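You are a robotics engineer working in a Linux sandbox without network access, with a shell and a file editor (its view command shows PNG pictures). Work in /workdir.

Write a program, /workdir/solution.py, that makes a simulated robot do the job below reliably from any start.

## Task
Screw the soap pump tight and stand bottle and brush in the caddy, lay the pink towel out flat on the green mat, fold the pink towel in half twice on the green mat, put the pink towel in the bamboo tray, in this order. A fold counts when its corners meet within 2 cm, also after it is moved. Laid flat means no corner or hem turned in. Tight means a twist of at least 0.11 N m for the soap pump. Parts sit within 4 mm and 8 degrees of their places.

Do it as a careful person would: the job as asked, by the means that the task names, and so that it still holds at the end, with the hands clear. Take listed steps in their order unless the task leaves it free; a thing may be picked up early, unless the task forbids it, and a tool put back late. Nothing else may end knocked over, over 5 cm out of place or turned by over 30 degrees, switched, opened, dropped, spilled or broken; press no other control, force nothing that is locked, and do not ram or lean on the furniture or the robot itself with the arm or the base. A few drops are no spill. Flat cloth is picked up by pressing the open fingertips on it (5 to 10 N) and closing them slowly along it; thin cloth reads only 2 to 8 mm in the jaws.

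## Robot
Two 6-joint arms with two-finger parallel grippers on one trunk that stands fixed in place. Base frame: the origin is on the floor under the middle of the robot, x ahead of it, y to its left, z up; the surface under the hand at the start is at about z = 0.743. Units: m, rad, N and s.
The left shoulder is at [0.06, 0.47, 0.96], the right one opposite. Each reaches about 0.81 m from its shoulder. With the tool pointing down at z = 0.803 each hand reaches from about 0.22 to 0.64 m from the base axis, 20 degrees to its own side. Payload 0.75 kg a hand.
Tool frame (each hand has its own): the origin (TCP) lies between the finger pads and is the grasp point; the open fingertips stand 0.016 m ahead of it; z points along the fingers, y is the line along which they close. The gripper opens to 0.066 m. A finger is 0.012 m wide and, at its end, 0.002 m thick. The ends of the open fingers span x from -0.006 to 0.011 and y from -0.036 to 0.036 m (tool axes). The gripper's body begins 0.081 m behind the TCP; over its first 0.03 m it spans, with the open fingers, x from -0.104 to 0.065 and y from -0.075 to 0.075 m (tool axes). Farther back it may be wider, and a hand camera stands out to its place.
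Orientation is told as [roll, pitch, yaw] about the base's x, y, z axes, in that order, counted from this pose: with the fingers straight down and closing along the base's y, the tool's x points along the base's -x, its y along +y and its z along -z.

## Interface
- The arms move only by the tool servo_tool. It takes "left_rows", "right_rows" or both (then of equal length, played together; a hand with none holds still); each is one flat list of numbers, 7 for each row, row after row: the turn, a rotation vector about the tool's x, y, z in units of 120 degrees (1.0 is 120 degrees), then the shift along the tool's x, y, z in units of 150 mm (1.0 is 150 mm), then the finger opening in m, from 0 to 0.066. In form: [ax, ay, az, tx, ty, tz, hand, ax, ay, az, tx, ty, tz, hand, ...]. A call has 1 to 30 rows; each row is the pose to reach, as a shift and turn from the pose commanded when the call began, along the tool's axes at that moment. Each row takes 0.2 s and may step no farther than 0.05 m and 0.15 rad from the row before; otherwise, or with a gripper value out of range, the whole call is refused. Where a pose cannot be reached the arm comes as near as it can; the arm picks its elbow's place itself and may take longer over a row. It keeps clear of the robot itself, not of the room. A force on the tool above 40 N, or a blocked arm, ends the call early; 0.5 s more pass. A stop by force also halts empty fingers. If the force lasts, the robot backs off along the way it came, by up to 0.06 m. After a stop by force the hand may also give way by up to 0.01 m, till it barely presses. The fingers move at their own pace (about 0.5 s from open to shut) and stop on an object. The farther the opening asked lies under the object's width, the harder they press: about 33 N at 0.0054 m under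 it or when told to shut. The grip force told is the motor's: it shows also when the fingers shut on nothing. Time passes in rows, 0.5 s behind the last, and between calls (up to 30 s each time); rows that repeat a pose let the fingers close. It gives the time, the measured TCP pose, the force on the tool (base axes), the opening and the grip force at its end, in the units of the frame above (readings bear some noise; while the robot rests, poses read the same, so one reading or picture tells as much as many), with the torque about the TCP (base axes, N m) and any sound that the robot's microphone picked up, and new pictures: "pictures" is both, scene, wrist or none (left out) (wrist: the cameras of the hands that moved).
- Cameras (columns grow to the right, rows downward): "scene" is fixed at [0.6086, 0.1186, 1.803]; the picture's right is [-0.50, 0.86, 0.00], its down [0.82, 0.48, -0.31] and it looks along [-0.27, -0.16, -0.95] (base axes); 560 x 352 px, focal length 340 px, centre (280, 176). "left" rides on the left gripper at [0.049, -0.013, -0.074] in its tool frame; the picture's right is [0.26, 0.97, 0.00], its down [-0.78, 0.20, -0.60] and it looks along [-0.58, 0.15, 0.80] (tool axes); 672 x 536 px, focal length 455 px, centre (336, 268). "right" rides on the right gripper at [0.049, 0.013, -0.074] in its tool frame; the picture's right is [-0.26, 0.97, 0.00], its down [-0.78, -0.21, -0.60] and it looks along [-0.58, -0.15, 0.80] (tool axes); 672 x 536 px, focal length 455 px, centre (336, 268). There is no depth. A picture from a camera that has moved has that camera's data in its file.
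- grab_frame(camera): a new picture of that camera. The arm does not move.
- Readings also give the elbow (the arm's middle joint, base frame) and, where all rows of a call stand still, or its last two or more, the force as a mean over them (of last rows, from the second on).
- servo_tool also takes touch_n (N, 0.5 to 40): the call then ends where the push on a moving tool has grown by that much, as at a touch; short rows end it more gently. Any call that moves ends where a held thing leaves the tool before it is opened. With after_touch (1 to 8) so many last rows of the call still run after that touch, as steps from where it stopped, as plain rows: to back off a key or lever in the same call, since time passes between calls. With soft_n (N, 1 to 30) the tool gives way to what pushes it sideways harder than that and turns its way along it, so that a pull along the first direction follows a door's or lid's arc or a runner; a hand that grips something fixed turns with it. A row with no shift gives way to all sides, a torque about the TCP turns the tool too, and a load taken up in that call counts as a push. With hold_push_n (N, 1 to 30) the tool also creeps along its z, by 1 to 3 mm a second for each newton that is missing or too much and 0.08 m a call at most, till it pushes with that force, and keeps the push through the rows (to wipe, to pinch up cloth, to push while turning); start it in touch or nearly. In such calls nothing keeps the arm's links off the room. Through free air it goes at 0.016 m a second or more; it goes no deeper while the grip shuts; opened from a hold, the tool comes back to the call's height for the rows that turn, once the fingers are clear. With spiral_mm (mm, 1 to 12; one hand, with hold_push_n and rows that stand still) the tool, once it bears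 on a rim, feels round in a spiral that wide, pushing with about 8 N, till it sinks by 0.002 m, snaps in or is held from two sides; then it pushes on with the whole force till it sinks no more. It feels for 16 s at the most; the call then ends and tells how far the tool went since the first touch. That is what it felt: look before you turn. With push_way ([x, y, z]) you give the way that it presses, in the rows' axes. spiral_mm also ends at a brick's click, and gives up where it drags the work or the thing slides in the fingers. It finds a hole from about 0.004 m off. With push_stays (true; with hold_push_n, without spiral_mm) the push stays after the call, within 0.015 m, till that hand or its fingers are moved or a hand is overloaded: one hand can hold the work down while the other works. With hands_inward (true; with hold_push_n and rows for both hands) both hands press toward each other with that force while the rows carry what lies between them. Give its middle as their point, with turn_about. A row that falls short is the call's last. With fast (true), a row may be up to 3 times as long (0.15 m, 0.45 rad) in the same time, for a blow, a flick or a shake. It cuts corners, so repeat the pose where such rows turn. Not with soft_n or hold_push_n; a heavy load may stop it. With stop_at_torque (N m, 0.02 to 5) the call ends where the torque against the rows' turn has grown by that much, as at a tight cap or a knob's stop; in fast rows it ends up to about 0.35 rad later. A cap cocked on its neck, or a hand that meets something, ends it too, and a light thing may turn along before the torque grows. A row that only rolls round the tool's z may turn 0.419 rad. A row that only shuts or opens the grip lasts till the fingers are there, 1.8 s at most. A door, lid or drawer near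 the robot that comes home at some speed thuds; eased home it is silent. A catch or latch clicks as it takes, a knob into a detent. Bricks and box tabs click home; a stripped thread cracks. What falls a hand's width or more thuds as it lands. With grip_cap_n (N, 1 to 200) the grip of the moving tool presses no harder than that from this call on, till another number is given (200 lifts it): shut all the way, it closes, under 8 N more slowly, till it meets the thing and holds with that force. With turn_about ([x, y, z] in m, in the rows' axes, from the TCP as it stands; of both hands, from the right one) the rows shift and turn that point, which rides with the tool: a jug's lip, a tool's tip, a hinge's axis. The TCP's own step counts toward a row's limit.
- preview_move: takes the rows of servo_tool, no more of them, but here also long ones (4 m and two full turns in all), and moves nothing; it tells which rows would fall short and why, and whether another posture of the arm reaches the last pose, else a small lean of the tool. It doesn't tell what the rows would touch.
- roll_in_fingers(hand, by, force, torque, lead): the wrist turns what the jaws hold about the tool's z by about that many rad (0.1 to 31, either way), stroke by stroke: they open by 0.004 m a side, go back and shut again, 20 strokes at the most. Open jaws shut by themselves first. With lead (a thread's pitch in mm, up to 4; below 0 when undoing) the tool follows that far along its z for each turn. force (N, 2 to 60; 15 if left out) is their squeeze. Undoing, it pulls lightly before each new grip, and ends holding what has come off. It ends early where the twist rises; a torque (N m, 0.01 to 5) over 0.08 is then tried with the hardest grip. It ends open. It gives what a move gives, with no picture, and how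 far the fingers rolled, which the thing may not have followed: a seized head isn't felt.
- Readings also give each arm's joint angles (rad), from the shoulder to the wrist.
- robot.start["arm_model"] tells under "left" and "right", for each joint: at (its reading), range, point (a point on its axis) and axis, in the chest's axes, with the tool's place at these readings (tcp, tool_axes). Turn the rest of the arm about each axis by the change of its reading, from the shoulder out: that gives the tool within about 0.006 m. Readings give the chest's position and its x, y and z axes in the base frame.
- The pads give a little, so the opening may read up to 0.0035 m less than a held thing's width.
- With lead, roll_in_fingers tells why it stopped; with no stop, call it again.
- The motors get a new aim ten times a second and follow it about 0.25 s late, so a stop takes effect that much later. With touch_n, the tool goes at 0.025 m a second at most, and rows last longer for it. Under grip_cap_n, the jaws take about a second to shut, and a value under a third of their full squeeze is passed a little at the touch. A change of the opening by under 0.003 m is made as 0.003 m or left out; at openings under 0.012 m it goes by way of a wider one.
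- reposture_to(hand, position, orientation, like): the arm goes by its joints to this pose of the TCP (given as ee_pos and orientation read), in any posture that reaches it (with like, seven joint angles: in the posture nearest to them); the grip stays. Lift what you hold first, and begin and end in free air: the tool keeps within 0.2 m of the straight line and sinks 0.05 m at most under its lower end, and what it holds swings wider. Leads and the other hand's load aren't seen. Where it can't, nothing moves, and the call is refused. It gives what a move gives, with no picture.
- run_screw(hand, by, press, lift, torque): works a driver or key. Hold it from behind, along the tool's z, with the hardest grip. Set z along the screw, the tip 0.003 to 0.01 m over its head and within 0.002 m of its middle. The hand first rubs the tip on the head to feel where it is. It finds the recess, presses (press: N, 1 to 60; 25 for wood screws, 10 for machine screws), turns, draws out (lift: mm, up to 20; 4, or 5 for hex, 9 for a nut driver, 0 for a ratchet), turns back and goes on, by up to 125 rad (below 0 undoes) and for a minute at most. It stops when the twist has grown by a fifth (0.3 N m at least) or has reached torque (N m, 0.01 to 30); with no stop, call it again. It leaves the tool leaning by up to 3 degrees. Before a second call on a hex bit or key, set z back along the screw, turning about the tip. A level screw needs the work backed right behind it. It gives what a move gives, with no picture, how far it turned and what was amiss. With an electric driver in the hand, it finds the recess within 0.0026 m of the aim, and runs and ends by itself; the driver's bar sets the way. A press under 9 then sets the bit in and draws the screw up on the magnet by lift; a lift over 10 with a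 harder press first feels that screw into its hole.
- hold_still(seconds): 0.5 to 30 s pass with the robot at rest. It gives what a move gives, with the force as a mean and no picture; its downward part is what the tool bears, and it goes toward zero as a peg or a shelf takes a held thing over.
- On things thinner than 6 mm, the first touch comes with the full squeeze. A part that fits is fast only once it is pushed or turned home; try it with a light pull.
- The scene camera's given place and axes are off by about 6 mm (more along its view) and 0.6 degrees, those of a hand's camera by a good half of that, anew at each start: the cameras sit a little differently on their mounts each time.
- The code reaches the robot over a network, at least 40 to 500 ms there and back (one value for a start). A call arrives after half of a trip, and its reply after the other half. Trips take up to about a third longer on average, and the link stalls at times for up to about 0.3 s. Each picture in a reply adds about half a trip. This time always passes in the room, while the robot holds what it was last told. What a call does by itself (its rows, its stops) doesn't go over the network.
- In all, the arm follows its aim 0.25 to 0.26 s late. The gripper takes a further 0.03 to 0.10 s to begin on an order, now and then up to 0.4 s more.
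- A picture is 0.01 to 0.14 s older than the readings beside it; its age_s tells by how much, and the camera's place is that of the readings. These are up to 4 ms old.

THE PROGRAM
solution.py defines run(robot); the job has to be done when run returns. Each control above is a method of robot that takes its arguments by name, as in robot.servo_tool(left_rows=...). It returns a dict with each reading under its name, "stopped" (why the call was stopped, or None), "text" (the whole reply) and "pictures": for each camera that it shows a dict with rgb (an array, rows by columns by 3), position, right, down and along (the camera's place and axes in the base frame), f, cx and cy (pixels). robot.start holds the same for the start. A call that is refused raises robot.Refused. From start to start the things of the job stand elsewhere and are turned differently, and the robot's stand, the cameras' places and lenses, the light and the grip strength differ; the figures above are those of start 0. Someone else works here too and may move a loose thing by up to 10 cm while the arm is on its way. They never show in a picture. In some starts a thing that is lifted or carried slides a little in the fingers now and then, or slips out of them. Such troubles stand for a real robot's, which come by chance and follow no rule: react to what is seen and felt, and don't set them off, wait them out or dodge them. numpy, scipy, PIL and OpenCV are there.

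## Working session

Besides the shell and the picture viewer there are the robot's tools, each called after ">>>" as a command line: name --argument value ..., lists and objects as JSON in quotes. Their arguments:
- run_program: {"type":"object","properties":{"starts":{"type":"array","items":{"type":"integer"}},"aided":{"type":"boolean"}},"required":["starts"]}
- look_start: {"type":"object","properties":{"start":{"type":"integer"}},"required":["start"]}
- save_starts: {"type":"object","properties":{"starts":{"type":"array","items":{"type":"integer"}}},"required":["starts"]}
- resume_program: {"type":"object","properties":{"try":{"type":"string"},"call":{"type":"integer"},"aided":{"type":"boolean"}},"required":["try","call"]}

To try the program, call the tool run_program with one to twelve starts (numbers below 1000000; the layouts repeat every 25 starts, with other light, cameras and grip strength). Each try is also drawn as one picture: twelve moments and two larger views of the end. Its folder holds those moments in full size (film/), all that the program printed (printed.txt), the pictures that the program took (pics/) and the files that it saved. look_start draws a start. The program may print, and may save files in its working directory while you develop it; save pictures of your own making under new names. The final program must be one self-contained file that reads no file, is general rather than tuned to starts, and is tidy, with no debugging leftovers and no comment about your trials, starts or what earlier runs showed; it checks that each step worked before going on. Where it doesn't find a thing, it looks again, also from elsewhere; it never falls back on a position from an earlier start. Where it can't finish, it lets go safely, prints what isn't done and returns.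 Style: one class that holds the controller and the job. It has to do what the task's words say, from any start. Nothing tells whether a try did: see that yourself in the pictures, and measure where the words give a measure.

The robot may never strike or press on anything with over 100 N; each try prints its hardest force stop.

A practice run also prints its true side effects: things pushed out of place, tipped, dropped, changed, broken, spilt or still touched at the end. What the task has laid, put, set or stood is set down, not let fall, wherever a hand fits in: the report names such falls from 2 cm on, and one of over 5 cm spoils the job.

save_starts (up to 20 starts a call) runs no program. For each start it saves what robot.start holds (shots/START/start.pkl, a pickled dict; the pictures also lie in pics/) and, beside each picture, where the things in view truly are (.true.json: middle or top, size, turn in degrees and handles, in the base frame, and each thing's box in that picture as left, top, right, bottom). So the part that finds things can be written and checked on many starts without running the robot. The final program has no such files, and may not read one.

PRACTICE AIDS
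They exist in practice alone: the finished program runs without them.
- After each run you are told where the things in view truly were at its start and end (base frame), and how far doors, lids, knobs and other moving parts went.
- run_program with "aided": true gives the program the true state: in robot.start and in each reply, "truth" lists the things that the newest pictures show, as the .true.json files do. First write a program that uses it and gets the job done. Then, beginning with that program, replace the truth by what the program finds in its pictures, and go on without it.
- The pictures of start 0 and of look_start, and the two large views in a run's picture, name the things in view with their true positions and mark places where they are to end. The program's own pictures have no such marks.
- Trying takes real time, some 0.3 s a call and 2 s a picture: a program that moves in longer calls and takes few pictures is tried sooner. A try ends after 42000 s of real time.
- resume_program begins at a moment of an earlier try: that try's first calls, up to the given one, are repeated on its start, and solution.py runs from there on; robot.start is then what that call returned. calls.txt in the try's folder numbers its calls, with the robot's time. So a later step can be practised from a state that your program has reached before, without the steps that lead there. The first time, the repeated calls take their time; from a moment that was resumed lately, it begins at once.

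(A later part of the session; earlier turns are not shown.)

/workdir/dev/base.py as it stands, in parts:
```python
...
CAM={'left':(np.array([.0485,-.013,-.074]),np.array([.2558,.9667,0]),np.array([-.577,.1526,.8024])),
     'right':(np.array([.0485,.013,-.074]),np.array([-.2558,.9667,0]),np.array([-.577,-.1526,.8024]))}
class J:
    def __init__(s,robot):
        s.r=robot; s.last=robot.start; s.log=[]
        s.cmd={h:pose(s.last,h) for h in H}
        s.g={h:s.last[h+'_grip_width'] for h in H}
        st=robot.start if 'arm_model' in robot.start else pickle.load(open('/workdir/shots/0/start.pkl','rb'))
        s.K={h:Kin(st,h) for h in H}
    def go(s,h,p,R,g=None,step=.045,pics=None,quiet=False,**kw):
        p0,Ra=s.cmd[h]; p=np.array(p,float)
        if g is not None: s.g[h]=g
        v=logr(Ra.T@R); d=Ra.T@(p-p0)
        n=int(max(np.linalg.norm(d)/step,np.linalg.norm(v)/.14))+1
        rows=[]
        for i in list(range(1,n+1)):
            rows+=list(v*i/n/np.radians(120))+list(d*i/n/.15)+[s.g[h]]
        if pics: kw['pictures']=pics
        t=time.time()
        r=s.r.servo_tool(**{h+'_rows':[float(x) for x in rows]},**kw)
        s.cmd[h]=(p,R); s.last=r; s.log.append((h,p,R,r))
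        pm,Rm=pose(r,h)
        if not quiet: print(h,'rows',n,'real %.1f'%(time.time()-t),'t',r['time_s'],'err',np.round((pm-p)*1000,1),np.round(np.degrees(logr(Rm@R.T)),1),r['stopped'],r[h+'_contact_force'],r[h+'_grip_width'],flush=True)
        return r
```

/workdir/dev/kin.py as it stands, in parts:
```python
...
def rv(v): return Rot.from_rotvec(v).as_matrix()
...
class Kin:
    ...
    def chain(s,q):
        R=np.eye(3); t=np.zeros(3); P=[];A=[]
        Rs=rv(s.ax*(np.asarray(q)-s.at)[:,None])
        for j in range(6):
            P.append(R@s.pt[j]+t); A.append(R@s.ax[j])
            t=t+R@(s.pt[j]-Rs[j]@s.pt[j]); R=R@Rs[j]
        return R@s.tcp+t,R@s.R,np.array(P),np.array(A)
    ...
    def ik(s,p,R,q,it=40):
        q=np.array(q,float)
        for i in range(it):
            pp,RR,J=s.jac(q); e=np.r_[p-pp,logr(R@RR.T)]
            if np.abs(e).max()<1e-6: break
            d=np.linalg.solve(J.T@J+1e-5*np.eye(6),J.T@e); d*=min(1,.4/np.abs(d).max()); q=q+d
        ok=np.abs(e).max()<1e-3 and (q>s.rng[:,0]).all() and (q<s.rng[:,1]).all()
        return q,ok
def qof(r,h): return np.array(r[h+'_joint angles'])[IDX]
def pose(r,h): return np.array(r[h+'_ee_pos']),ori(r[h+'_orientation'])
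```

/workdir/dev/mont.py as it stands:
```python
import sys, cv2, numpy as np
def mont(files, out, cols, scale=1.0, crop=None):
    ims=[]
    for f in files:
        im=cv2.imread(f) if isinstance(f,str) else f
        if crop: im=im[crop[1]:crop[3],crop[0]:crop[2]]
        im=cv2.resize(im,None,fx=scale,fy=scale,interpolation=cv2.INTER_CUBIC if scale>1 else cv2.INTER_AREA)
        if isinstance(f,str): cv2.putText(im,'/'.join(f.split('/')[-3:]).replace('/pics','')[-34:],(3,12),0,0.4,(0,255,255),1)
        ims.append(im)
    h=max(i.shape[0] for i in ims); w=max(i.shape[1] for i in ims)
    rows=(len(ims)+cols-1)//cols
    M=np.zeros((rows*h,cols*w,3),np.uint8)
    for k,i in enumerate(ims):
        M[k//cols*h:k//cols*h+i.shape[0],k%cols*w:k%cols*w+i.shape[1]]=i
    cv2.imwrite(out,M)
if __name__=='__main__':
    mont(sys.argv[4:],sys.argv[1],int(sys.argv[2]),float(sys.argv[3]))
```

View /workdir/dev/m1.png

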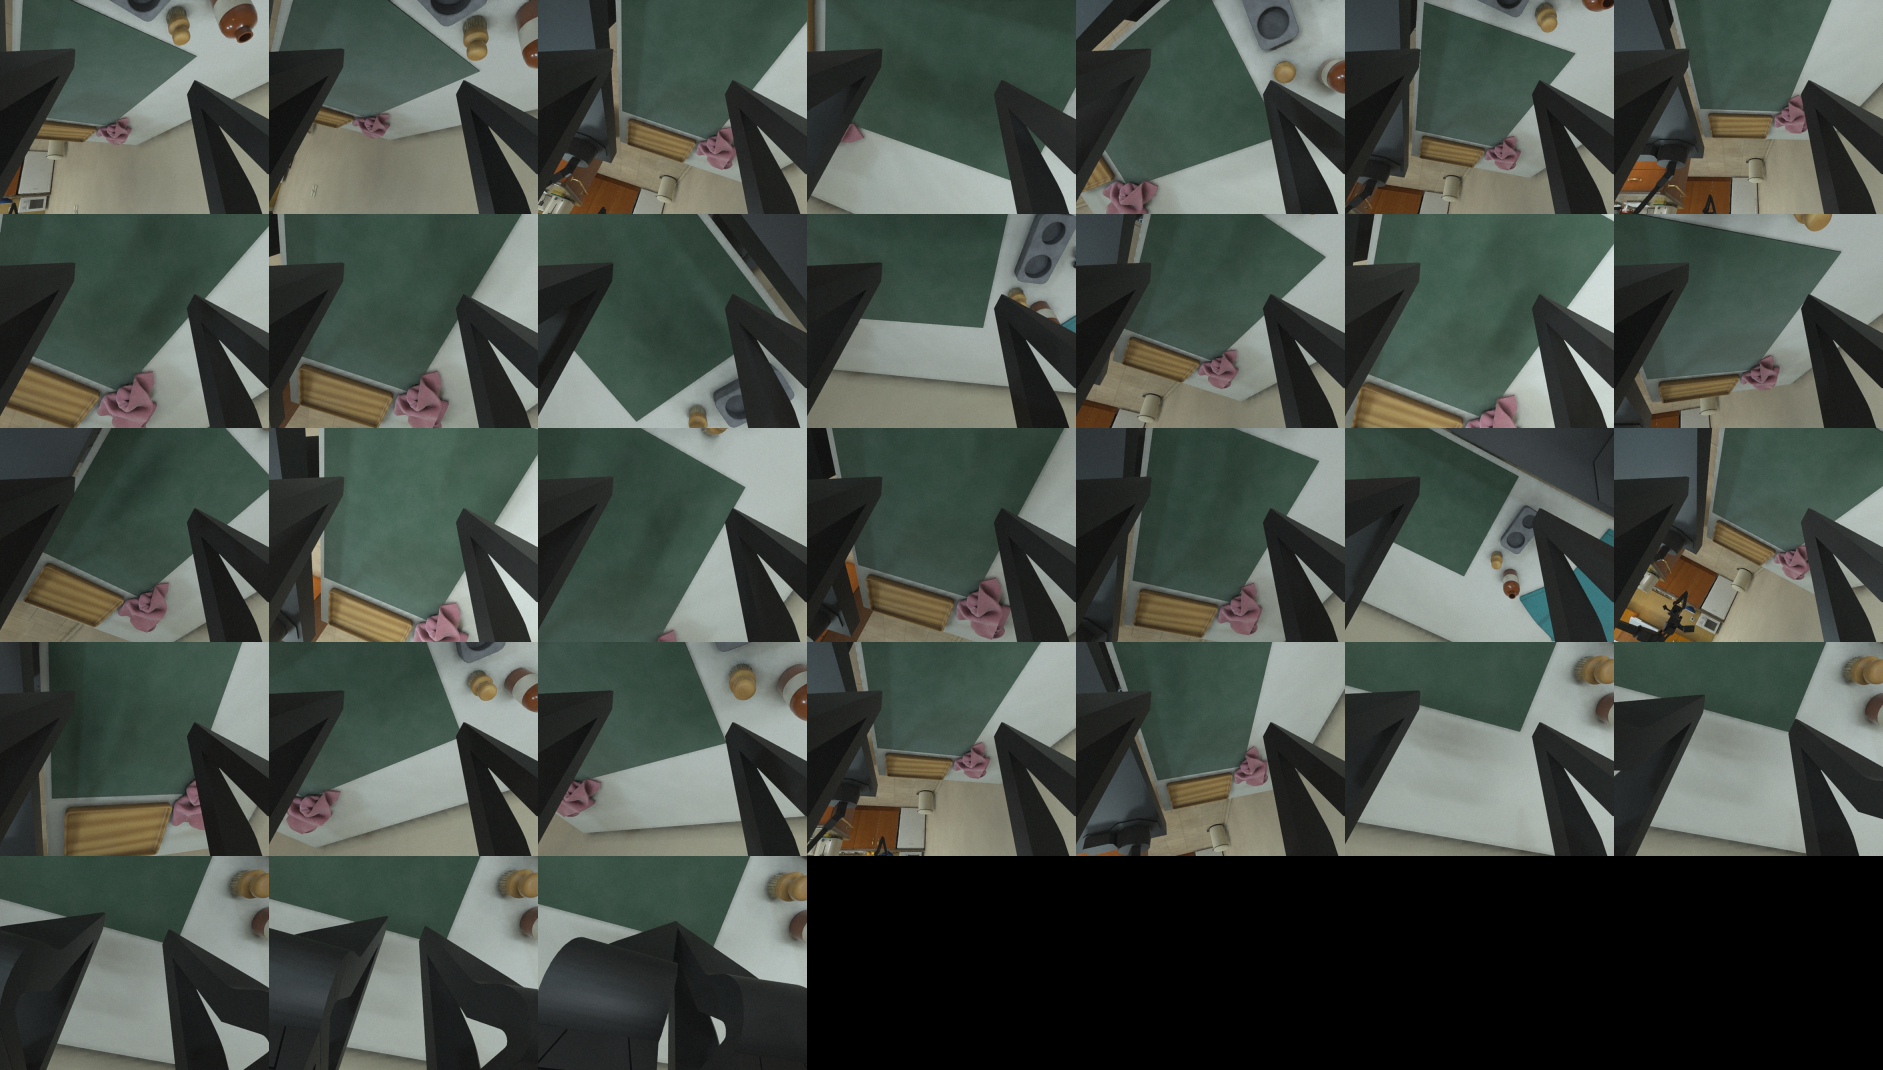

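```bash
cd /workdir; cat > dev/calib.py <<'E'
import sys; sys.path.insert(0,'/workdir/dev')
from base import *
import cv2
from scipy.optimize import least_squares
from scipy.ndimage import map_coordinates, gaussian_filter1d
def mat_edges(rgb,stride=4):
    im=cv2.GaussianBlur(rgb.astype(np.float32),(0,0),1.0)+2
    r,g,b=im[...,0],im[...,1],im[...,2]
    m=((g/r>1.22)&(g/b>1.07)&(g>28)).astype(np.uint8)
    m=cv2.morphologyEx(m,cv2.MORPH_OPEN,np.ones((5,5),np.uint8))
    cs,_=cv2.findContours(m,cv2.RETR_EXTERNAL,cv2.CHAIN_APPROX_NONE); out=[]
    for c in cs:
        if cv2.contourArea(c)<1500: continue
        c=gaussian_filter1d(c[:,0].astype(float),3,axis=0,mode='wrap')
        t=np.roll(c,-3,0)-np.roll(c,3,0); t/=np.linalg.norm(t,axis=1)[:,None]+1e-9
        n=np.c_[-t[:,1],t[:,0]]; c=c[::stride]; n=n[::stride]
        s=np.arange(-5,5.01,.5); P=c[:,None]+n[:,None]*s[None,:,None]
        ok=(P.min((1,2))>1)&(P[...,0].max(1)<rgb.shape[1]-2)&(P[...,1].max(1)<rgb.shape[0]-2)
        V=np.stack([map_coordinates(im[...,k],[P[...,1],P[...,0]],order=1) for k in range(3)],-1)
        L=V[...,0]; a=L[:,:3].mean(1); o=L[:,-4:].mean(1); oc=V[:,-4:].mean(1)
        ok&=(o>1.6*a)&(oc.max(1)/oc.min(1)<1.25)
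        for i in np.nonzero(ok)[0]:
            d=np.gradient(L[i]); k=np.argmax(d)
            if 0<k<len(s)-1:
                sub=.5*(d[k-1]-d[k+1])/(d[k-1]-2*d[k]+d[k+1]-1e-9)
                out.append(c[i]+n[i]*(s[k]+.5*sub))
    return np.array(out).reshape(-1,2)
def camR(h):
    _,r,a=CAM[h]; a=a/np.linalg.norm(a); r=r-a*(r@a); r/=np.linalg.norm(r); return np.c_[r,np.cross(a,r),a]
def edge_res(c,R,uv,mat,f=455.1,cx=335.5,cy=267.5):
    d=np.c_[(uv[:,0]-cx)/f,(uv[:,1]-cy)/f,np.ones(len(uv))]@R.T
    x,y=mat; C=np.array([[x-.185,y-.26,.743],[x+.185,y-.26,.743],[x+.185,y+.26,.743],[x-.185,y+.26,.743]])-c
    N=np.cross(C,np.roll(C,-1,0)); Nc=N@R; N/=np.linalg.norm(Nc[:,:2],axis=1)[:,None]
    E=d@N.T*f; k=np.argmin(np.abs(E),1); return E[np.arange(len(E)),k],k
def load(run):
    st,log=pickle.load(open(f'/workdir/runs/{run}/log.pkl','rb')); D={h:[] for h in H}
    mat=[t for t in st['truth'] if t['name']=='green mat'][0]['top'][:2]
    K={h:Kin(st,h) for h in H}
    for h,p,R,r in log:
        if h in r['pictures'] and r[h+'_grip_width']>.06:
            q,_=K[h].ik(*pose(r,h),qof(r,h)); qc,_=K[h].ik(p,R,q)
            D[h].append(dict(q=q,qc=qc,uv=mat_edges(r['pictures'][h]['rgb']),pose=pose(r,h),pic=r['pictures'][h]))
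    return K,D,mat
if __name__=='__main__':
  for run in sys.argv[1:]:
    K,D,mat=load(run)
    for h in H:
        for d in D[h][:26]:
            p,R=d['pose']; Rc=R@camR(h); c=p+R@CAM[h][0]
            f=lambda x: np.r_[edge_res(c+x[:3],rv(x[3:])@Rc,d['uv'],mat)[0],x[:3]*30,x[3:]*3]
            x=np.zeros(6)
            for sc in(20,4,.7): x=least_squares(f,x,loss='cauchy',f_scale=sc,x_scale=[.01]*3+[.03]*3).x
            e,k=edge_res(c+x[:3],rv(x[3:])@Rc,d['uv'],mat); g=np.abs(e)<1.5
            print(h,np.round(d['q'],2),np.bincount(k[g],minlength=4),'%.2f'%e[g].std(),np.round(x[:3]*1000,1),np.round(np.degrees(x[3:]),1),np.round(np.degrees(R.T@x[3:]),1))
E
python3 dev/calib.py 005_start0
```

```text
left [ 0.02 -0.67  2.44  0.37  1.06 -1.46] [ 0 21 74 30] 0.12 [ 1.5 -4.1  2.9] [-3.   1.8  1.8] [ 1.4 -1.9 -3.1]
left [ 0.16 -0.62  2.58  0.48  0.87 -1.27] [ 0  0 51 15] 0.08 [ 1.3 -1.4  0.8] [-3.4  1.9  2.1] [ 1.6 -2.1 -3.5]
left [ 0.44  0.07  1.45  0.27  1.67 -1.16] [27 44  0 58] 0.13 [-0.   3.8  2.9] [-1.8  2.3  1.7] [ 1.8 -2.2 -1.9]
left [0.84 0.41 1.17 0.35 1.51 0.75] [31 92 13  0] 0.12 [6.2 4.7 6.3] [-0.6  2.6  1.6] [ 1.2  2.  -2.1]
left [ 0.4   0.33  1.22  0.22  1.94 -0.42] [ 8 74 61 33] 0.10 [5.3 2.5 4.7] [-1.5  2.3  1.7] [ 3.  -0.2 -1.1]
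left [ 0.24 -0.38  1.89  0.18  1.56 -1.32] [ 0 29 93 52] 0.11 [ 0.9 -0.9  2.3] [-2.3  2.3  1.7] [ 1.9 -2.2 -2.2]
left [ 0.35 -0.16  1.51  0.23  1.64 -1.4 ] [37 59  0 55] 0.12 [-1.1  3.9  2.1] [-1.9  2.3  1.3] [ 1.4 -2.2 -2. ]
left [ 0.82  0.61  0.9  -0.01  1.7  -0.51] [50 78  0  4] 0.12 [1.6 0.8 5.1] [-0.5  2.3  2.1] [ 2.5  0.  -1.9]
left [ 0.69  0.62  0.85  0.04  1.78 -0.85] [55 82  0 31] 0.11 [2.8 4.3 3.3] [-1.   2.4  1.8] [ 2.5 -1.2 -1.6]
left [0.81 0.16 1.61 0.44 1.23 1.25] [ 0 45 60 60] 0.10 [6.1 5.3 5.6] [-0.8  2.6  1.9] [ 0.2  2.1 -2.5]
left [ 1.07 -0.07  1.57 -0.05  1.5   0.78] [ 0 75 70  0] 0.13 [0.  4.4 0.9] [-0.7  2.1  2. ] [ 0.9  1.7 -2.3]
left [ 0.61 -0.19  1.73  0.11  1.49 -0.77] [32 51 38 29] 0.11 [-0.5  0.3  3. ] [-1.4  2.5  1.9] [ 2.4 -1.  -2.3]
left [ 0.82  0.59  0.92 -0.03  1.82 -0.63] [64 68  6 31] 0.12 [3.2 2.7 3.5] [-0.6  2.4  2. ] [ 2.8 -0.5 -1.5]
left [ 0.51 -0.3   2.36  0.07  0.69 -1.16] [  0  27 118   0] 0.10 [-0.1 -1.9  0.8] [-1.6  2.4  2.9] [ 1.6 -0.7 -3.8]
left [ 1.11  0.14  1.31 -0.04  1.72 -0.12] [57 46 28 39] 0.11 [2.3 3.3 3. ] [-0.1  2.4  1.8] [ 2.4  0.7 -1.7]
left [ 0.62  0.6   0.87  0.1   1.91 -0.98] [42 60  0 51] 0.09 [1.9 4.3 3.9] [-1.1  2.2  1.8] [ 2.3 -1.6 -1.4]
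left [ 0.89  0.33  1.32 -0.29  1.66 -0.5 ] [ 0 77 63  0] 0.08 [-0.2  3.2  0.4] [-0.9  1.8  2.5] [ 2.6 -0.2 -1.9]
left [ 0.63  0.62  0.89  0.13  1.74 -1.04] [46 70  0 31] 0.11 [2.2 4.5 3.6] [-1.1  2.4  1.8] [ 2.1 -1.6 -1.7]
left [ 0.83  0.09  1.32 -0.08  1.79 -0.73] [59 56 50 71] 0.13 [1.  2.  2.6] [-0.9  2.4  1.7] [ 2.6 -0.8 -1.5]
left [ 0.86 -0.11  1.28  0.28  1.9   1.13] [ 0 43 62 54] 0.11 [2.3 6.1 4.3] [-0.4  2.2  0.7] [ 0.2  2.  -1.1]
left [ 0.19 -0.06  1.68  0.47  1.68 -1.29] [ 0 29  2 34] 0.11 [-1.4  0.5  4.7] [-2.1  1.8  1.4] [ 1.3 -2.3 -1.5]
left [ 1.26  0.68  0.68 -0.33  1.89 -0.49] [80 54  0 58] 0.16 [3.9 4.  1.8] [-0.1  2.3  1.9] [ 2.7  0.1 -1.3]
left [ 0.9  -0.08  1.8  -0.13  1.34  0.14] [ 0 73 53  0] 0.10 [-0.5  1.6 -0.4] [-0.8  1.9  2.5] [ 1.7  1.1 -2.6]
left [ 0.48 -0.02  1.86  0.15  1.22 -0.35] [ 0 69 58  0] 0.11 [-0.3 -1.5  0.1] [-1.6  1.6  2.6] [ 1.9 -0.3 -2.9]
left [ 0.36 -0.32  1.88  0.26  1.36 -1.32] [ 1 59  0 31] 0.10 [-1.8  0.4  2.4] [-2.1  2.3  1.6] [ 1.4 -2.  -2.5]
left [ 0.62 -0.33  1.67 -0.04  1.5  -1.25] [44 65  0 59] 0.12 [-0.4  3.4  0.5] [-1.8  2.7  1.5] [ 1.9 -1.9 -2.2]
right [ 0.23  0.13  1.39  0.46  1.73 -1.08] [11  8  0  0] 0.50 [  0.6 107.6   0.2] [-15.1  -1.5  -1.6] [ 5.7 13.5  4. ]
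right [ 0.3  -0.64  2.42  0.32  1.   -1.12] [2 0 0 0] 0.03 [-0.   0.3  0.1] [ 0.6  0.5 -0.9] [-0.1 -0.3  1.1]
right [ 0.72 -0.18  1.38  0.23  1.95 -0.13] [58 23  2 46] 0.11 [-1.7 -3.   3.3] [-0.6  1.2 -0.9] [-0.6  1.   1.1]
right [0.59 0.29 1.17 0.26 1.81 0.4 ] [79 45  0  0] 0.11 [ 0.2 -3.3  0.5] [-0.4  1.2 -0.9] [-0.1  1.1  1.1]
right [ 0.53 -0.15  1.87  0.14  1.55 -0.73] [60  0  0 36] 0.10 [-0.1 -0.6 -0.1] [-0.1  1.7 -1.5] [-1.6  0.4  1.6]
right [ 0.93  0.39  1.07 -0.07  1.92 -0.23] [39 39  0 32] 0.10 [-0.7 -2.9  4. ] [-0.8  0.9 -1.5] [-0.8  1.2  1.3]
right [ 0.96 -0.42  1.59 -0.15  1.8  -0.61] [31 15  0 45] 0.11 [-0.9 -1.6  3.3] [-0.5  1.4 -1.5] [-1.3  0.9  1.4]
right [ 0.71 -0.07  1.57 -0.04  1.78 -0.56] [60 20  0 26] 0.08 [-1.8 -1.7  5.4] [-0.4  1.1 -1.5] [-1.1  0.7  1.4]
right [ 1.23  0.21  1.24 -0.11  1.47  1.19] [31  3 13  0] 0.09 [3.1 1.2 3.8] [-1.3  1.8 -1.5] [1.5 1.6 1.5]
right [0.98 0.02 1.49 0.17 1.61 0.28] [59 22  0 60] 0.12 [-1.  -2.7  3.1] [-1.   1.3 -1.3] [-0.1  1.4  1.6]
right [ 0.44 -0.3   2.04  0.32  1.28 -0.69] [39  0  0  9] 0.10 [-1.1  0.3  0.3] [ 0.3  2.  -1.3] [-1.4  0.5  1.9]
right [ 0.83 -0.02  2.05  0.13  0.72 -0.27] [0 0 0 0] nan [0. 0. 0.] [0. 0. 0.] [0. 0. 0.]
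right [ 0.42 -0.04  2.    0.55  1.12 -1.  ] [0 0 0 0] nan [0. 0. 0.] [0. 0. 0.] [0. 0. 0.]
right [ 0.02 -0.78  2.11  0.27  1.52 -1.43] [46  0  0 21] 0.09 [-0.4  0.5  0.2] [ 1.4  1.4 -1. ] [-1.1 -0.9  1.7]
right [0.87 0.19 1.44 0.11 1.8  0.29] [73 27  0 77] 0.12 [ 1.6 -1.7  5.4] [-1.   1.3 -1.3] [-0.2  1.6  1.3]
right [0.88 0.52 1.06 0.02 1.73 0.73] [54 46  0  0] 0.15 [ 1.3 -4.1  3.1] [-0.6  1.4 -1.4] [0.2 1.6 1.2]
right [0.95 0.23 1.57 0.12 1.38 0.2 ] [41  0  0 40] 0.10 [-0.4 -0.5  0.2] [-1.5  1.4 -1.7] [0.1 1.8 1.9]
right [ 1.01  0.55  1.05 -0.12  1.94 -0.35] [65 11  0 31] 0.10 [ 0.1 -0.1  4.8] [-1.2  0.6 -1.6] [-0.9  1.3  1.4]
right [ 0.35 -0.26  1.81  0.16  1.5  -1.47] [102   2   0  22] 0.14 [  1.6 -10.3  17.5] [ 0.8  1.2 -1.4] [-0.7 -1.   1.7]
right [ 0.6  -0.16  1.86  0.04  1.35 -0.59] [49  1  0 30] 0.12 [-1.3 -2.9  3.1] [ 0.1  1.6 -1.7] [-1.3  0.5  1.8]
right [0.67 0.36 1.25 0.31 1.69 1.19] [76  2  0 22] 0.09 [ 1.1  8.2 16.9] [-1.3  0.9 -0.7] [1.3 0.2 1.2]
right [ 0.44  0.1   1.71  0.38  1.4  -0.82] [31  3  0  4] 0.11 [ 0.8 -0.7 18.7] [-0.5  1.3 -1.5] [-0.6  0.4  1.9]
right [ 0.05 -0.22  1.96  0.42  1.55 -1.54] [36  0  0 10] 0.09 [ 0.6 -0.2 -0.3] [ 1.   1.7 -1.1] [-1.2 -1.2  1.6]
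right [ 0.69 -0.19  1.95  0.08  1.36 -0.31] [38  0  0 30] 0.09 [-0.3 -0.8 -0.1] [-0.3  1.8 -1.7] [-1.2  1.1  1.8]
right [ 0.36  0.07  1.2   0.34  1.92 -0.91] [17 21  0 24] 0.14 [ 1.6 -1.4  6.3] [-0.2  1.7 -0.8] [-1.4  0.3  1.3]
right [ 1.35  0.85  0.7  -0.35  1.76  0.92] [0 0 0 0] nan [0. 0. 0.] [0. 0. 0.] [0. 0. 0.]/workdir/dev/calib.py:21: RuntimeWarning: invalid value encountered in divide
  ok&=(o>1.6*a)&(oc.max(1)/oc.min(1)<1.25)
numpy/_core/_methods.py:222: RuntimeWarning: Degrees of freedom <= 0 for slice
  ret = _var(a, axis=axis, dtype=dtype, out=out, ddof=ddof,
numpy/_core/_methods.py:180: RuntimeWarning: invalid value encountered in divide
  arrmean = um.true_divide(arrmean, div, out=arrmean,
numpy/_core/_methods.py:214: RuntimeWarning: invalid value encountered in scalar divide
  ret = ret.dtype.type(ret / rcount)
```

```bash
cd /workdir; sed -i 's/(g\/r>1.22)&(g\/b>1.07)/(g*g\/(r*b)>1.35)\&(g\/b>1.05)\&(g\/r>1.05)/; s/oc.max(1)\/oc.min(1)<1.25/oc.max(1)<1.3*oc.min(1)/' dev/calib.py; cat > dev/t3.py <<'E'
from calib import *
def grav(K,q):
    p,R,P,A=K.chain(q)
    ms=[(1,(P[1]+P[2])/2,.8),(2,(P[2]+P[4])/2,.75),(4,(P[4]+p)/2-.02*R[:,2],.8)]
    t=np.zeros(6)
    for j in range(6):
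        for k,c,m in ms:
            if k>=j or (k==4 and j==5): t[j]+=A[j]@np.cross(c-P[j],[0,0,-9.81*m])
    return t
def model(x,d,h,mode):
    p,R=d['pose']; J=d['J']; t=d['tau']; lag=np.clip((d['q']-d['qc'])/.005,-1,1)
    dq=x[0:6].copy(); e=x[6:12].copy()
    if 'g' in mode: dq+=x[18:24]*t; e+=x[24:30]*t
    if 'b' in mode: dq+=x[30:36]*lag; e+=x[36:42]*lag
    if 'j' in mode: e=dq
    Rt=rv(J[3:]@dq)@R; pt=p+J[:3]@e
    if 'o' in mode: pt=pt+x[42:45]; Rt=rv(x[45:48])@Rt
    return pt+Rt@(CAM[h][0]+x[12:15]),Rt@rv(x[15:18])@camR(h)
for run in sys.argv[1:]:
    K,D,mat=load(run)
    for h in H:
        S=[d for d in D[h][:26] if len(d['uv'])>20]
        for d in S:
            d['J']=K[h].jac(d['q'])[2]; d['tau']=grav(K[h],d['q']); d['uv']=d['uv'][::2]
        x=np.zeros(48)
        for mode in('','j','jg','g','gb','gbo'):
            w=np.r_[[3]*6,[10]*6,[100]*3,[50]*3,[30]*12,[30]*12,[100]*3,[30]*3]
            def f(x): return np.concatenate([edge_res(*model(x,d,h,mode),d['uv'],mat)[0] for d in S]+[x*w])
            for sc in((20,4,1) if mode in('','j') else (3,1,)): x=least_squares(f,x,loss='cauchy',f_scale=sc,x_scale=.01,max_nfev=15).x
            e=f(x)[:-48]; print(run,h,mode,'med %.2f p90 %.2f'%(np.median(np.abs(e)),np.percentile(np.abs(e),90)))
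            print('   dq',np.round(x[:6]*1000,1),'e',np.round(x[6:12]*1000,1),'cam',np.round(x[12:18]*1000,1))
            if 'g' in mode: print('   g',np.round(x[18:30]*1000,1))
            if 'b' in mode: print('   b',np.round(x[30:48]*1000,1))
E
cd dev; time python3 t3.py 005_start0 005_start1
```

```text
005_start0 left  med 0.41 p90 0.95
   dq [-18.4  -1.6  -1.6  39.7  24.2  20.6] e [-23.1   1.3 -11.2  44.   26.    0.7] cam [-2.5  1.4 -0.7  1.9 -0.6  1.9]
005_start0 left j med 0.42 p90 1.03
   dq [ -21.4    0.9   -8.7   41.1   25.4 -139.7] e [-0. -0. -0.  0. -0. -0.] cam [  -5.5   -5.1   -1.4    2.2    0.  -155.5]
005_start0 left jg med 0.37 p90 1.02
   dq [ -22.2    7.5  -27.9   41.9   26.5 -140.4] e [ 0.  0. -0.  0. -0. -0.] cam [  -5.1   -6.    -1.9    0.1   -1.1 -155.8]
   g [ 0.  -0.4  4.6 -4.1 -4.6  1.   0.   0.   0.   0.   0.   0. ]
005_start0 left g med 0.33 p90 0.93
   dq [-19.4   6.7   6.7  39.4  23.5  17.3] e [-23.7  11.9 -62.4  45.9  29.6   0.2] cam [-1.6  1.2 -1.9  1.4 -2.7 -0.3]
   g [ -0.   -0.6  -3.1  -1.8  -3.5  -0.1   0.   -0.6  13.6 -14.3 -13.8  -0. ]
005_start0 left gb med 0.26 p90 0.70
   dq [-17.5 -13.5 -13.5  34.3  26.4 439.7] e [-23.3   4.7 -17.8  43.6  29.1   0.3] cam [ -2.2  20.7  -0.1   2.9   2.5 419.8]
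   g [  0.    0.1   7.9 -17.2  -7.6  -0.7   0.   -0.8   1.5  11.8   1.1   0. ]
   b [-0.7 -0.4  0.   2.7  0.2  1.   0.8 -1.1  0.2  0.3  2.8  5.9  0.   0.   0.   0.   0.   0. ]
005_start0 left gbo med 0.19 p90 0.54
   dq [ -9.    5.7   5.7  39.5  24.  325.8] e [-15.5  -5.5 -16.1  37.7  21.5  -0. ] cam [ -1.4  15.7  -0.3   5.3   3.3 302.9]
   g [ -0.    0.1  -1.1   5.7  11.1  -1.   -0.    0.2   4.1   2.1 -24.4  -0. ]
   b [ 0.7 -0.   0.2  1.5  0.3  1.5  0.2 -0.3  0.1  0.8  2.3  3.5  2.6  1.1  1.1 -2.8 -9.2  4.4]
005_start0 right  med 0.46 p90 1.75
   dq [ -10.7   -6.9   -6.9   18.6   31.6 -206.1] e [-17.8   4.   -8.3  28.2  30.4  -0.7] cam [ -4.1  10.7  -1.6   4.9   4.2 226. ]
005_start0 right j med 0.54 p90 1.79
   dq [-12.1   2.4 -10.6  16.9  29.7  26.7] e [-0.  0.  0. -0. -0. -0.] cam [ 0.5 -0.6 -0.4  4.8  1.9 -8.9]
005_start0 right jg med 0.45 p90 1.83
   dq [-11.5   8.2  -8.6  13.   28.5 415.6] e [ 0. -0.  0. -0.  0. -0.] cam [   1.1  -20.2   -3.6    4.4    2.6 -398. ]
   g [ -0.   -0.   -0.5 -15.7  -8.1  -1.6   0.    0.    0.    0.    0.    0. ]
005_start0 right g med 0.34 p90 1.45
   dq [-9.5 12.  12.  16.2 21.6 80.9] e [-15.5  -6.4   9.7  19.    6.2   0. ] cam [ -0.8  -2.7  -7.    4.2   7.3 -61.5]
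   g [ -0.    1.1  -8.1  12.5  41.4   0.1   0.    1.5  -0.5 -87.2 -99.8   0. ]
005_start0 right gb med 0.29 p90 0.84
   dq [ -8.1  15.2  15.2  12.7  24.9 446. ] e [-19.7   0.2  -1.   24.9   9.4  -0.7] cam [   0.6  -20.9   -4.8    4.6    4.7 -426.9]
   g [  0.    1.2  -9.9  -6.1  17.1   0.    0.    0.2   1.5 -42.2 -39.8   0. ]
   b [ 0.7  1.3  0.1  4.7  3.1  1.   0.8 -0.4  0.6 -3.7 -6.5  1.2  0.   0.   0.   0.   0.   0. ]
005_start0 right gbo med 0.22 p90 0.61
   dq [10.4 12.1 12.1 19.4 24.2 32.3] e [-11.1   6.9  -1.7  27.7  18.5  -0.2] cam [-0.3  0.5 -1.8  3.8  5.5 -7.5]
   g [ 0.   0.3 -6.5  1.3  3.8 -0.2 -0.  -0.1  0.5  4.1  5.6 -0. ]
   b [  0.8   1.9   0.9   1.8   2.    0.1   0.2   1.    1.5  -0.8  -3.2  -8.7   2.8  -2.2   3.8   1.4  -6.8 -13.5]
005_start1 left  med 0.42 p90 1.19
   dq [ -5.2  -2.5  -2.5   8.8  13.1 -49.8] e [-13.6  -4.7   2.7  19.4   8.2   0.4] cam [-8.5  2.5  3.6 -4.9  4.5 -4.1]
005_start1 left j med 0.43 p90 1.41
   dq [-10.5  -2.5  -1.6  10.1  13.2 -52.7] e [-0.  0. -0.  0.  0.  0.] cam [-8.7  3.4  3.5 -3.8  4.6 -1.1]
005_start1 left jg med 0.36 p90 1.09
   dq [-11.4   7.5 -23.6  10.5  12.4 -43.9] e [ 0.  0.  0.  0. -0. -0.] cam [-8.3  2.1  2.1 -7.3  3.4  8.5]
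   g [ -0.   -0.7   5.7 -13.7  -6.7   0.1   0.    0.    0.    0.    0.    0. ]
005_start1 left g med 0.32 p90 0.85
   dq [-9.   7.3  7.3  8.5 11.4 37.1] e [-13.1   8.9 -43.3  17.    6.6   0.5] cam [-7.1  5.6  1.1 -6.3  2.4 87. ]
   g [ -0.   -0.2  -3.4  -3.2   6.5   1.1  -0.   -0.9  12.6 -42.6 -26.9  -0. ]
005_start1 left gb med 0.25 p90 0.69
   dq [-10.3  13.9  13.9   6.9   7.6 134.8] e [-13.2  14.2 -48.1  20.5  16.3   0.2] cam [ -6.5  11.4   0.8  -3.5   2.9 186.4]
   g [  0.   -1.3  -4.8  -5.   -2.3   0.9  -0.   -1.   12.3 -45.6 -26.3  -0. ]
   b [ 1.  -0.5  2.   0.9  3.   0.6  1.   0.2 -1.1  0.4 -5.2  0.4  0.   0.   0.   0.   0.   0. ]
005_start1 left gbo med 0.17 p90 0.45
   dq [216.6  29.4  29.4  10.    4.8  17.1] e [ -7.   -0.6 -30.1  12.7   3.4   0.2] cam [-6.3  6.   8.5 -2.3  2.7 65.7]
   g [  0.   -1.  -12.    7.   10.6   0.1   0.    0.2  12.   35.5  19.   -0. ]
   b [  0.6   0.1   2.4   1.1   1.6   0.2   0.5   0.1  -1.6  -2.   -2.7  -3.8   2.5  -0.7   9.8  -0.5  -6.2 223.5]
005_start1 right  med 0.25 p90 0.77
   dq [ -5.   -1.7  -1.7  16.1   4.2 -56.4] e [ -3.8   9.7 -16.5  17.   24.4  -0.1] cam [-1.7  1.   1.8 -4.9 -1.2 -0.1]
005_start1 right j med 0.31 p90 0.82
   dq [ -4.5   4.9 -11.1  16.7  12.2 283.2] e [-0.  0.  0. -0. -0.  0.] cam [   1.3  -14.8    2.1   -3.3   -2.4 -338.9]
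005_start1 right jg med 0.29 p90 0.71
   dq [ -4.7  -1.3  -4.5  17.   11.1 266.4] e [-0.  0. -0.  0. -0. -0.] cam [   0.8  -13.8    2.6   -3.5   -1.5 -321.8]
   g [-0.   0.4 -1.   4.2  2.3  0.2  0.   0.   0.   0.   0.   0. ]
005_start1 right g med 0.27 p90 0.69
   dq [ -4.9  -0.8  -0.8  16.2   6.4 -55.7] e [-4.5  5.1 -8.4 18.5 19.  -0. ] cam [-1.8  1.2  2.1 -4.5 -1.1 -0.2]
   g [-0.   0.4 -1.8  0.4  4.1  0.2 -0.   0.1 -1.   9.4 -0.7  0. ]
005_start1 right gb med 0.22 p90 0.63
   dq [ -4.8  -6.8  -6.8  16.4   7.4 -53.6] e [-5.2  0.5  9.2 19.5 12.6  0. ] cam [-1.7  1.3  2.1 -4.3 -0.7 -2.1]
   g [-0.   0.5  1.   0.8  5.6  0.1  0.   0.3 -4.8  6.7  0.1  0. ]
   b [-0.4 -0.3  0.5  0.4  0.4 -0.1  0.7  0.3 -0.6  1.3 -0.5 -3.5  0.   0.   0.   0.   0.   0. ]
005_start1 right gbo med 0.20 p90 0.62
   dq [-14.   -0.1  -0.1  14.2   8.9 -59. ] e [-9.8  8.4 -2.9 21.4  8.8 -0. ] cam [-1.5  1.1  9.3 -3.6 -0.6  1.2]
   g [-0.   0.5 -3.2  0.1 13.   0.   0.  -0.3 -1.9 58.6 55.  -0. ]
   b [-0.1  0.1  1.2  1.4 -0.1 -0.1  0.4 -0.  -1.9  1.  -1.3 -2.3 -1.7 -0.2  8.5  2.4  2.6  7.2]
real	1m7.587s
user	1m50.967s
sys	0m0.311s
```

```bash
cd /workdir; cat > dev/t2.py <<'E'
import sys; sys.path.insert(0,'/workdir/dev')
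from base import *
import cv2
from mont import mont
st,log=pickle.load(open('runs/005_start1/log.pkl','rb'))
ims=[r['pictures'][h]['rgb'][...,::-1].copy() for h,p,R,r in log if h in r['pictures']]
print([r[h+'_grip_width'] for h,p,R,r in log if h in r['pictures']][26:31])
g=lambda i:(255*(i/255.)**.55).astype(np.uint8)
mont([g(i) for i in ims[26:29]+ims[57:60]],'dev/m1.png',3,1)
E
python3 dev/t2.py
```

```text
[0.066, 0.0499, 0.035, 0.02, 0.0]
```

View /workdir/dev/m1.png

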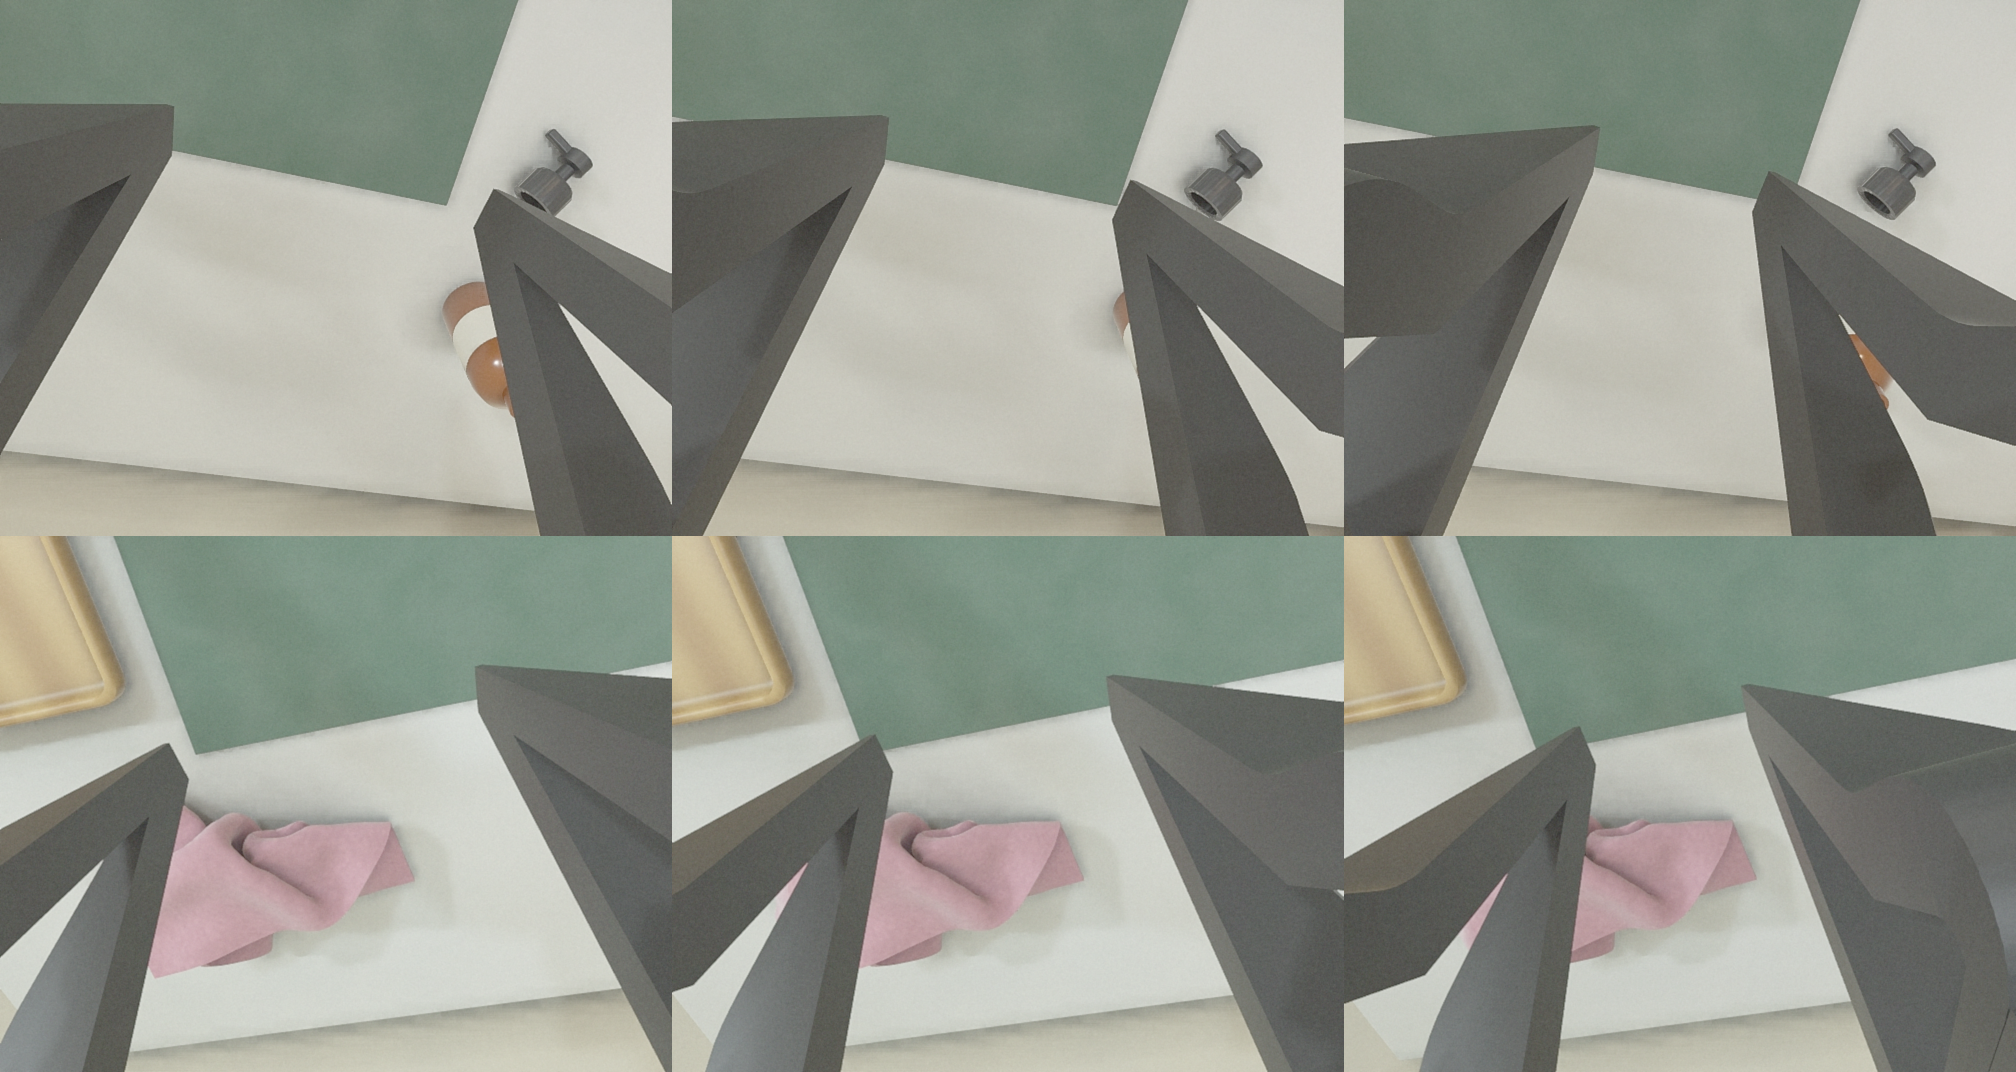

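```bash
cd /workdir; cat > dev/fing.py <<'E'
from calib import *
from mont import mont
from scipy.sparse import lil_matrix
def segs(g,w):
    # finger on +y side; returns three segments
    ax,ay,az,bx,by,bz,a2x,a2y,cx,cy,cz,c2x,c2y=g; out=[]
    for s in(1,-1):
        f=lambda x,y,z:np.array([x,s*(w/2+y),z])
        out+=[(f(ax,ay,az),f(a2x,a2y,-.04)),(f(ax,ay,az),f(bx,by,bz)),(f(cx,cy,cz),f(c2x,c2y,-.02))]
    return out
def proj(P,h,m):
    R=rv(m[3:])@camR(h); X=(P-CAM[h][0]-m[:3])@R; return X[...,:2]/X[...,2:]*455.1+[335.5,267.5]
def find(im,h,g,w,m,rad):
    out=[]
    for k,(a,b) in enumerate(segs(g,w)):
        t=np.linspace(.2,.8,8) if k%3==1 else np.linspace(.08,1,40)
        uv=proj(a+(b-a)*t[:,None],h,m); d=uv[-1]-uv[0]; d/=np.linalg.norm(d); n=np.array([-d[1],d[0]])
        inside=proj(np.array([.004,(1 if k<3 else -1)*(w/2+.002),-.005]),h,m)
        if (inside-uv[0])@n>0: n=-n
        s=np.arange(-rad,rad+.01,.5)
        for p in uv:
            P=p+s[:,None]*n
            if P.min()<2 or P[:,0].max()>669 or P[:,1].max()>533: continue
            L=map_coordinates(im,[P[:,1],P[:,0]],order=1); D=np.gradient(L); D2=D/(L+10)*(L<L[:3].mean()*6+10); i=np.argmax(D2)
            lo=max(i-3,1); i=lo+np.argmax(D[lo:i+5]) 
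            if 0<i<len(s)-1 and D2.max()>.035:
                out.append((k,*(p+n*(s[i]+.25*np.clip((D[i-1]-D[i+1])/(D[i-1]-2*D[i]+D[i+1]-1e-9),-1,1)))))
    return np.array(out).reshape(-1,3)
def res(E,h,g,w,m):
    S=proj(np.array(segs(g,w)),h,m); d=S[:,1]-S[:,0]; d/=np.linalg.norm(d,axis=1)[:,None]; k=E[:,0].astype(int)
    e=E[:,1:]-S[k,0]; return d[k,0]*e[:,1]-d[k,1]*e[:,0]
I=[]
for s in range(25):
    st=pickle.load(open(f'/workdir/shots/{s}/start.pkl','rb'))
    for h in H: I.append((2*s+(h=='right'),h,st[h+'_grip_width'],st['pictures'][h]['rgb']))
for s in(0,1):
    st,log=pickle.load(open(f'/workdir/runs/005_start{s}/log.pkl','rb'))
    for h,p,R,r in log:
        if h in r['pictures'] and .01<r[h+'_grip_width']<.06: I.append((2*s+(h=='right'),h,r[h+'_grip_width'],r['pictures'][h]['rgb']))
G=[cv2.GaussianBlur(i[3][...,1].astype(np.float32),(0,0),1) for i in I]
# initial lines from hand-picked pixels of start 0, left camera
def back(uv,y,h='left'):
    d=camR(h)@np.array([(uv[0]-335.5)/455.1,(uv[1]-267.5)/455.1,1]); return CAM[h][0]+d*(y-CAM[h][0][1])/d[1]
for uv,y in(((469,236),.033),((487,201),.033),((526,535),.033),((186,168),-.033),((188,122),-.033),((0,500),-.033),((671,297),.05),((0,128),-.05)): print(uv,back(uv,y))
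g=np.array([-.006,0,.016,.006,0,.016,-.0195,0,.006,.002,.016,.017,.013]); M=np.zeros((50,6))
for it,rad in enumerate((30,20,10,4,3)):
    E=[find(G[n],h,g,w,M[c],rad) for n,(c,h,w,_) in enumerate(I)]
    def f(x):
        gg=x[:13]; MM=x[13:].reshape(50,6)
        return np.concatenate([res(E[n],h,gg,w,MM[c]) for n,(c,h,w,_) in enumerate(I)]+[(MM/[.003,.003,.003,.005,.005,.005]).ravel()*.5,(gg-g)/.003*.3,[(gg[2]-gg[5])*300,(gg[10]-gg[5])*300]])
    N=sum(len(e) for e in E); S=lil_matrix((N+315,313),dtype=int); o=0; S[:,:13]=1
    for n,(c,*_) in enumerate(I): S[o:o+len(E[n]),13+6*c:19+6*c]=1; o+=len(E[n])
    for k in range(300): S[N+k,13+k]=1
    x=least_squares(f,np.r_[g,M.ravel()],jac_sparsity=S,loss='soft_l1' if it<2 else 'cauchy',f_scale=max(rad/8,.5),x_scale=.001,max_nfev=40).x
    e=f(x)[:N]; g=x[:13]; M=x[13:].reshape(50,6); print(rad,N,np.median(np.abs(e)),np.round(g*1000,2),M.mean(0)*1000,M.std(0)*1000)
print(M[:4]*1000); print(M[::2].mean(0)*1000,M[1::2].mean(0)*1000)
ims=[]
for n in(0,1,2,3,50,52):
    c,h,w,rgb=I[n]; im=(255*(rgb[...,::-1]/255.)**.55).astype(np.uint8).copy()
    for a,b in proj(np.array(segs(g,w)),h,M[c]): cv2.line(im,tuple(np.round(a*16).astype(int)),tuple(np.round(b*16).astype(int)),(0,0,255),1,cv2.LINE_AA,4)
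    ims.append(im)
mont(ims,'/workdir/dev/m1.png',3,.8)
E
cd dev; time python3 fing.py
```

```text
(469, 236) [-0.0004  0.033   0.018 ]
(487, 201) [0.0093 0.033  0.0181]
(526, 535) [-0.0143  0.033  -0.0434]
(186, 168) [ 0.0017 -0.033   0.0149]
(188, 122) [ 0.0121 -0.033   0.0138]
(0, 500) [-0.0025 -0.033  -0.0521]
(671, 297) [ 0.017   0.05   -0.0192]
(0, 128) [ 0.0172 -0.05   -0.0155]
30 9597 0.17472615271415748 [ -2.35   0.35  14.92   2.63  -0.09  16.99 -22.04   5.71   8.3    2.25  17.15  15.96  17.79] [ 0.0203 -0.1543 -0.0347 -2.3601 -0.0471 -0.9044] [2.4427 2.0006 3.3927 7.3102 8.3068 7.2569]
20 10298 0.12780979410298632 [ -1.55   0.1   16.48   2.8   -0.12  16.8  -21.75   5.69   8.43   2.24  16.9   16.01  17.8 ] [-0.0073  0.1481 -0.041  -0.0397 -0.0332  0.3604] [2.6643 2.1125 3.7909 3.7961 3.9976 6.2763]
10 10329 0.11097269211688854 [ -1.33  -0.02  16.52   2.8   -0.01  16.75 -21.73   5.69   8.42   2.25  16.9   16.    17.81] [-0.011   0.1433 -0.0407 -0.0385 -0.0334  0.3599] [2.6651 2.1106 3.7926 3.7956 3.9975 6.2767]
4 10332 0.09960152420221036 [ -1.26  -0.04  16.53   2.81   0.01  16.72 -21.72   5.68   8.42   2.24  16.89  16.01  17.78] [-0.0123  0.1434 -0.0401 -0.0373 -0.0335  0.3585] [2.6648 2.1073 3.7935 3.7955 3.9975 6.2771]
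3 10336 0.09919578891565273 [ -1.25  -0.05  16.53   2.81   0.01  16.71 -21.71   5.67   8.42   2.24  16.89  16.02  17.77] [-0.0129  0.1432 -0.0395 -0.0365 -0.0335  0.3576] [2.6644 2.1066 3.7937 3.7953 3.9975 6.2772]
[[-1.4238  0.6765 -0.7966  1.677  -0.6894 -7.1433]
 [-0.1651  1.4497 -1.8787  4.2855  5.036   8.243 ]
 [-6.1885  1.8474  3.5568 -6.2298  1.2403 -4.4741]
 [-2.1491  1.4054  2.4854 -3.4602  1.613  -1.8347]]
[-0.0393 -0.3133 -0.4157 -1.8226 -0.2841 -2.2247] [0.0135 0.5996 0.3367 1.7497 0.217  2.9399]
real	0m23.264s
user	0m38.296s
sys	0m0.479s
```

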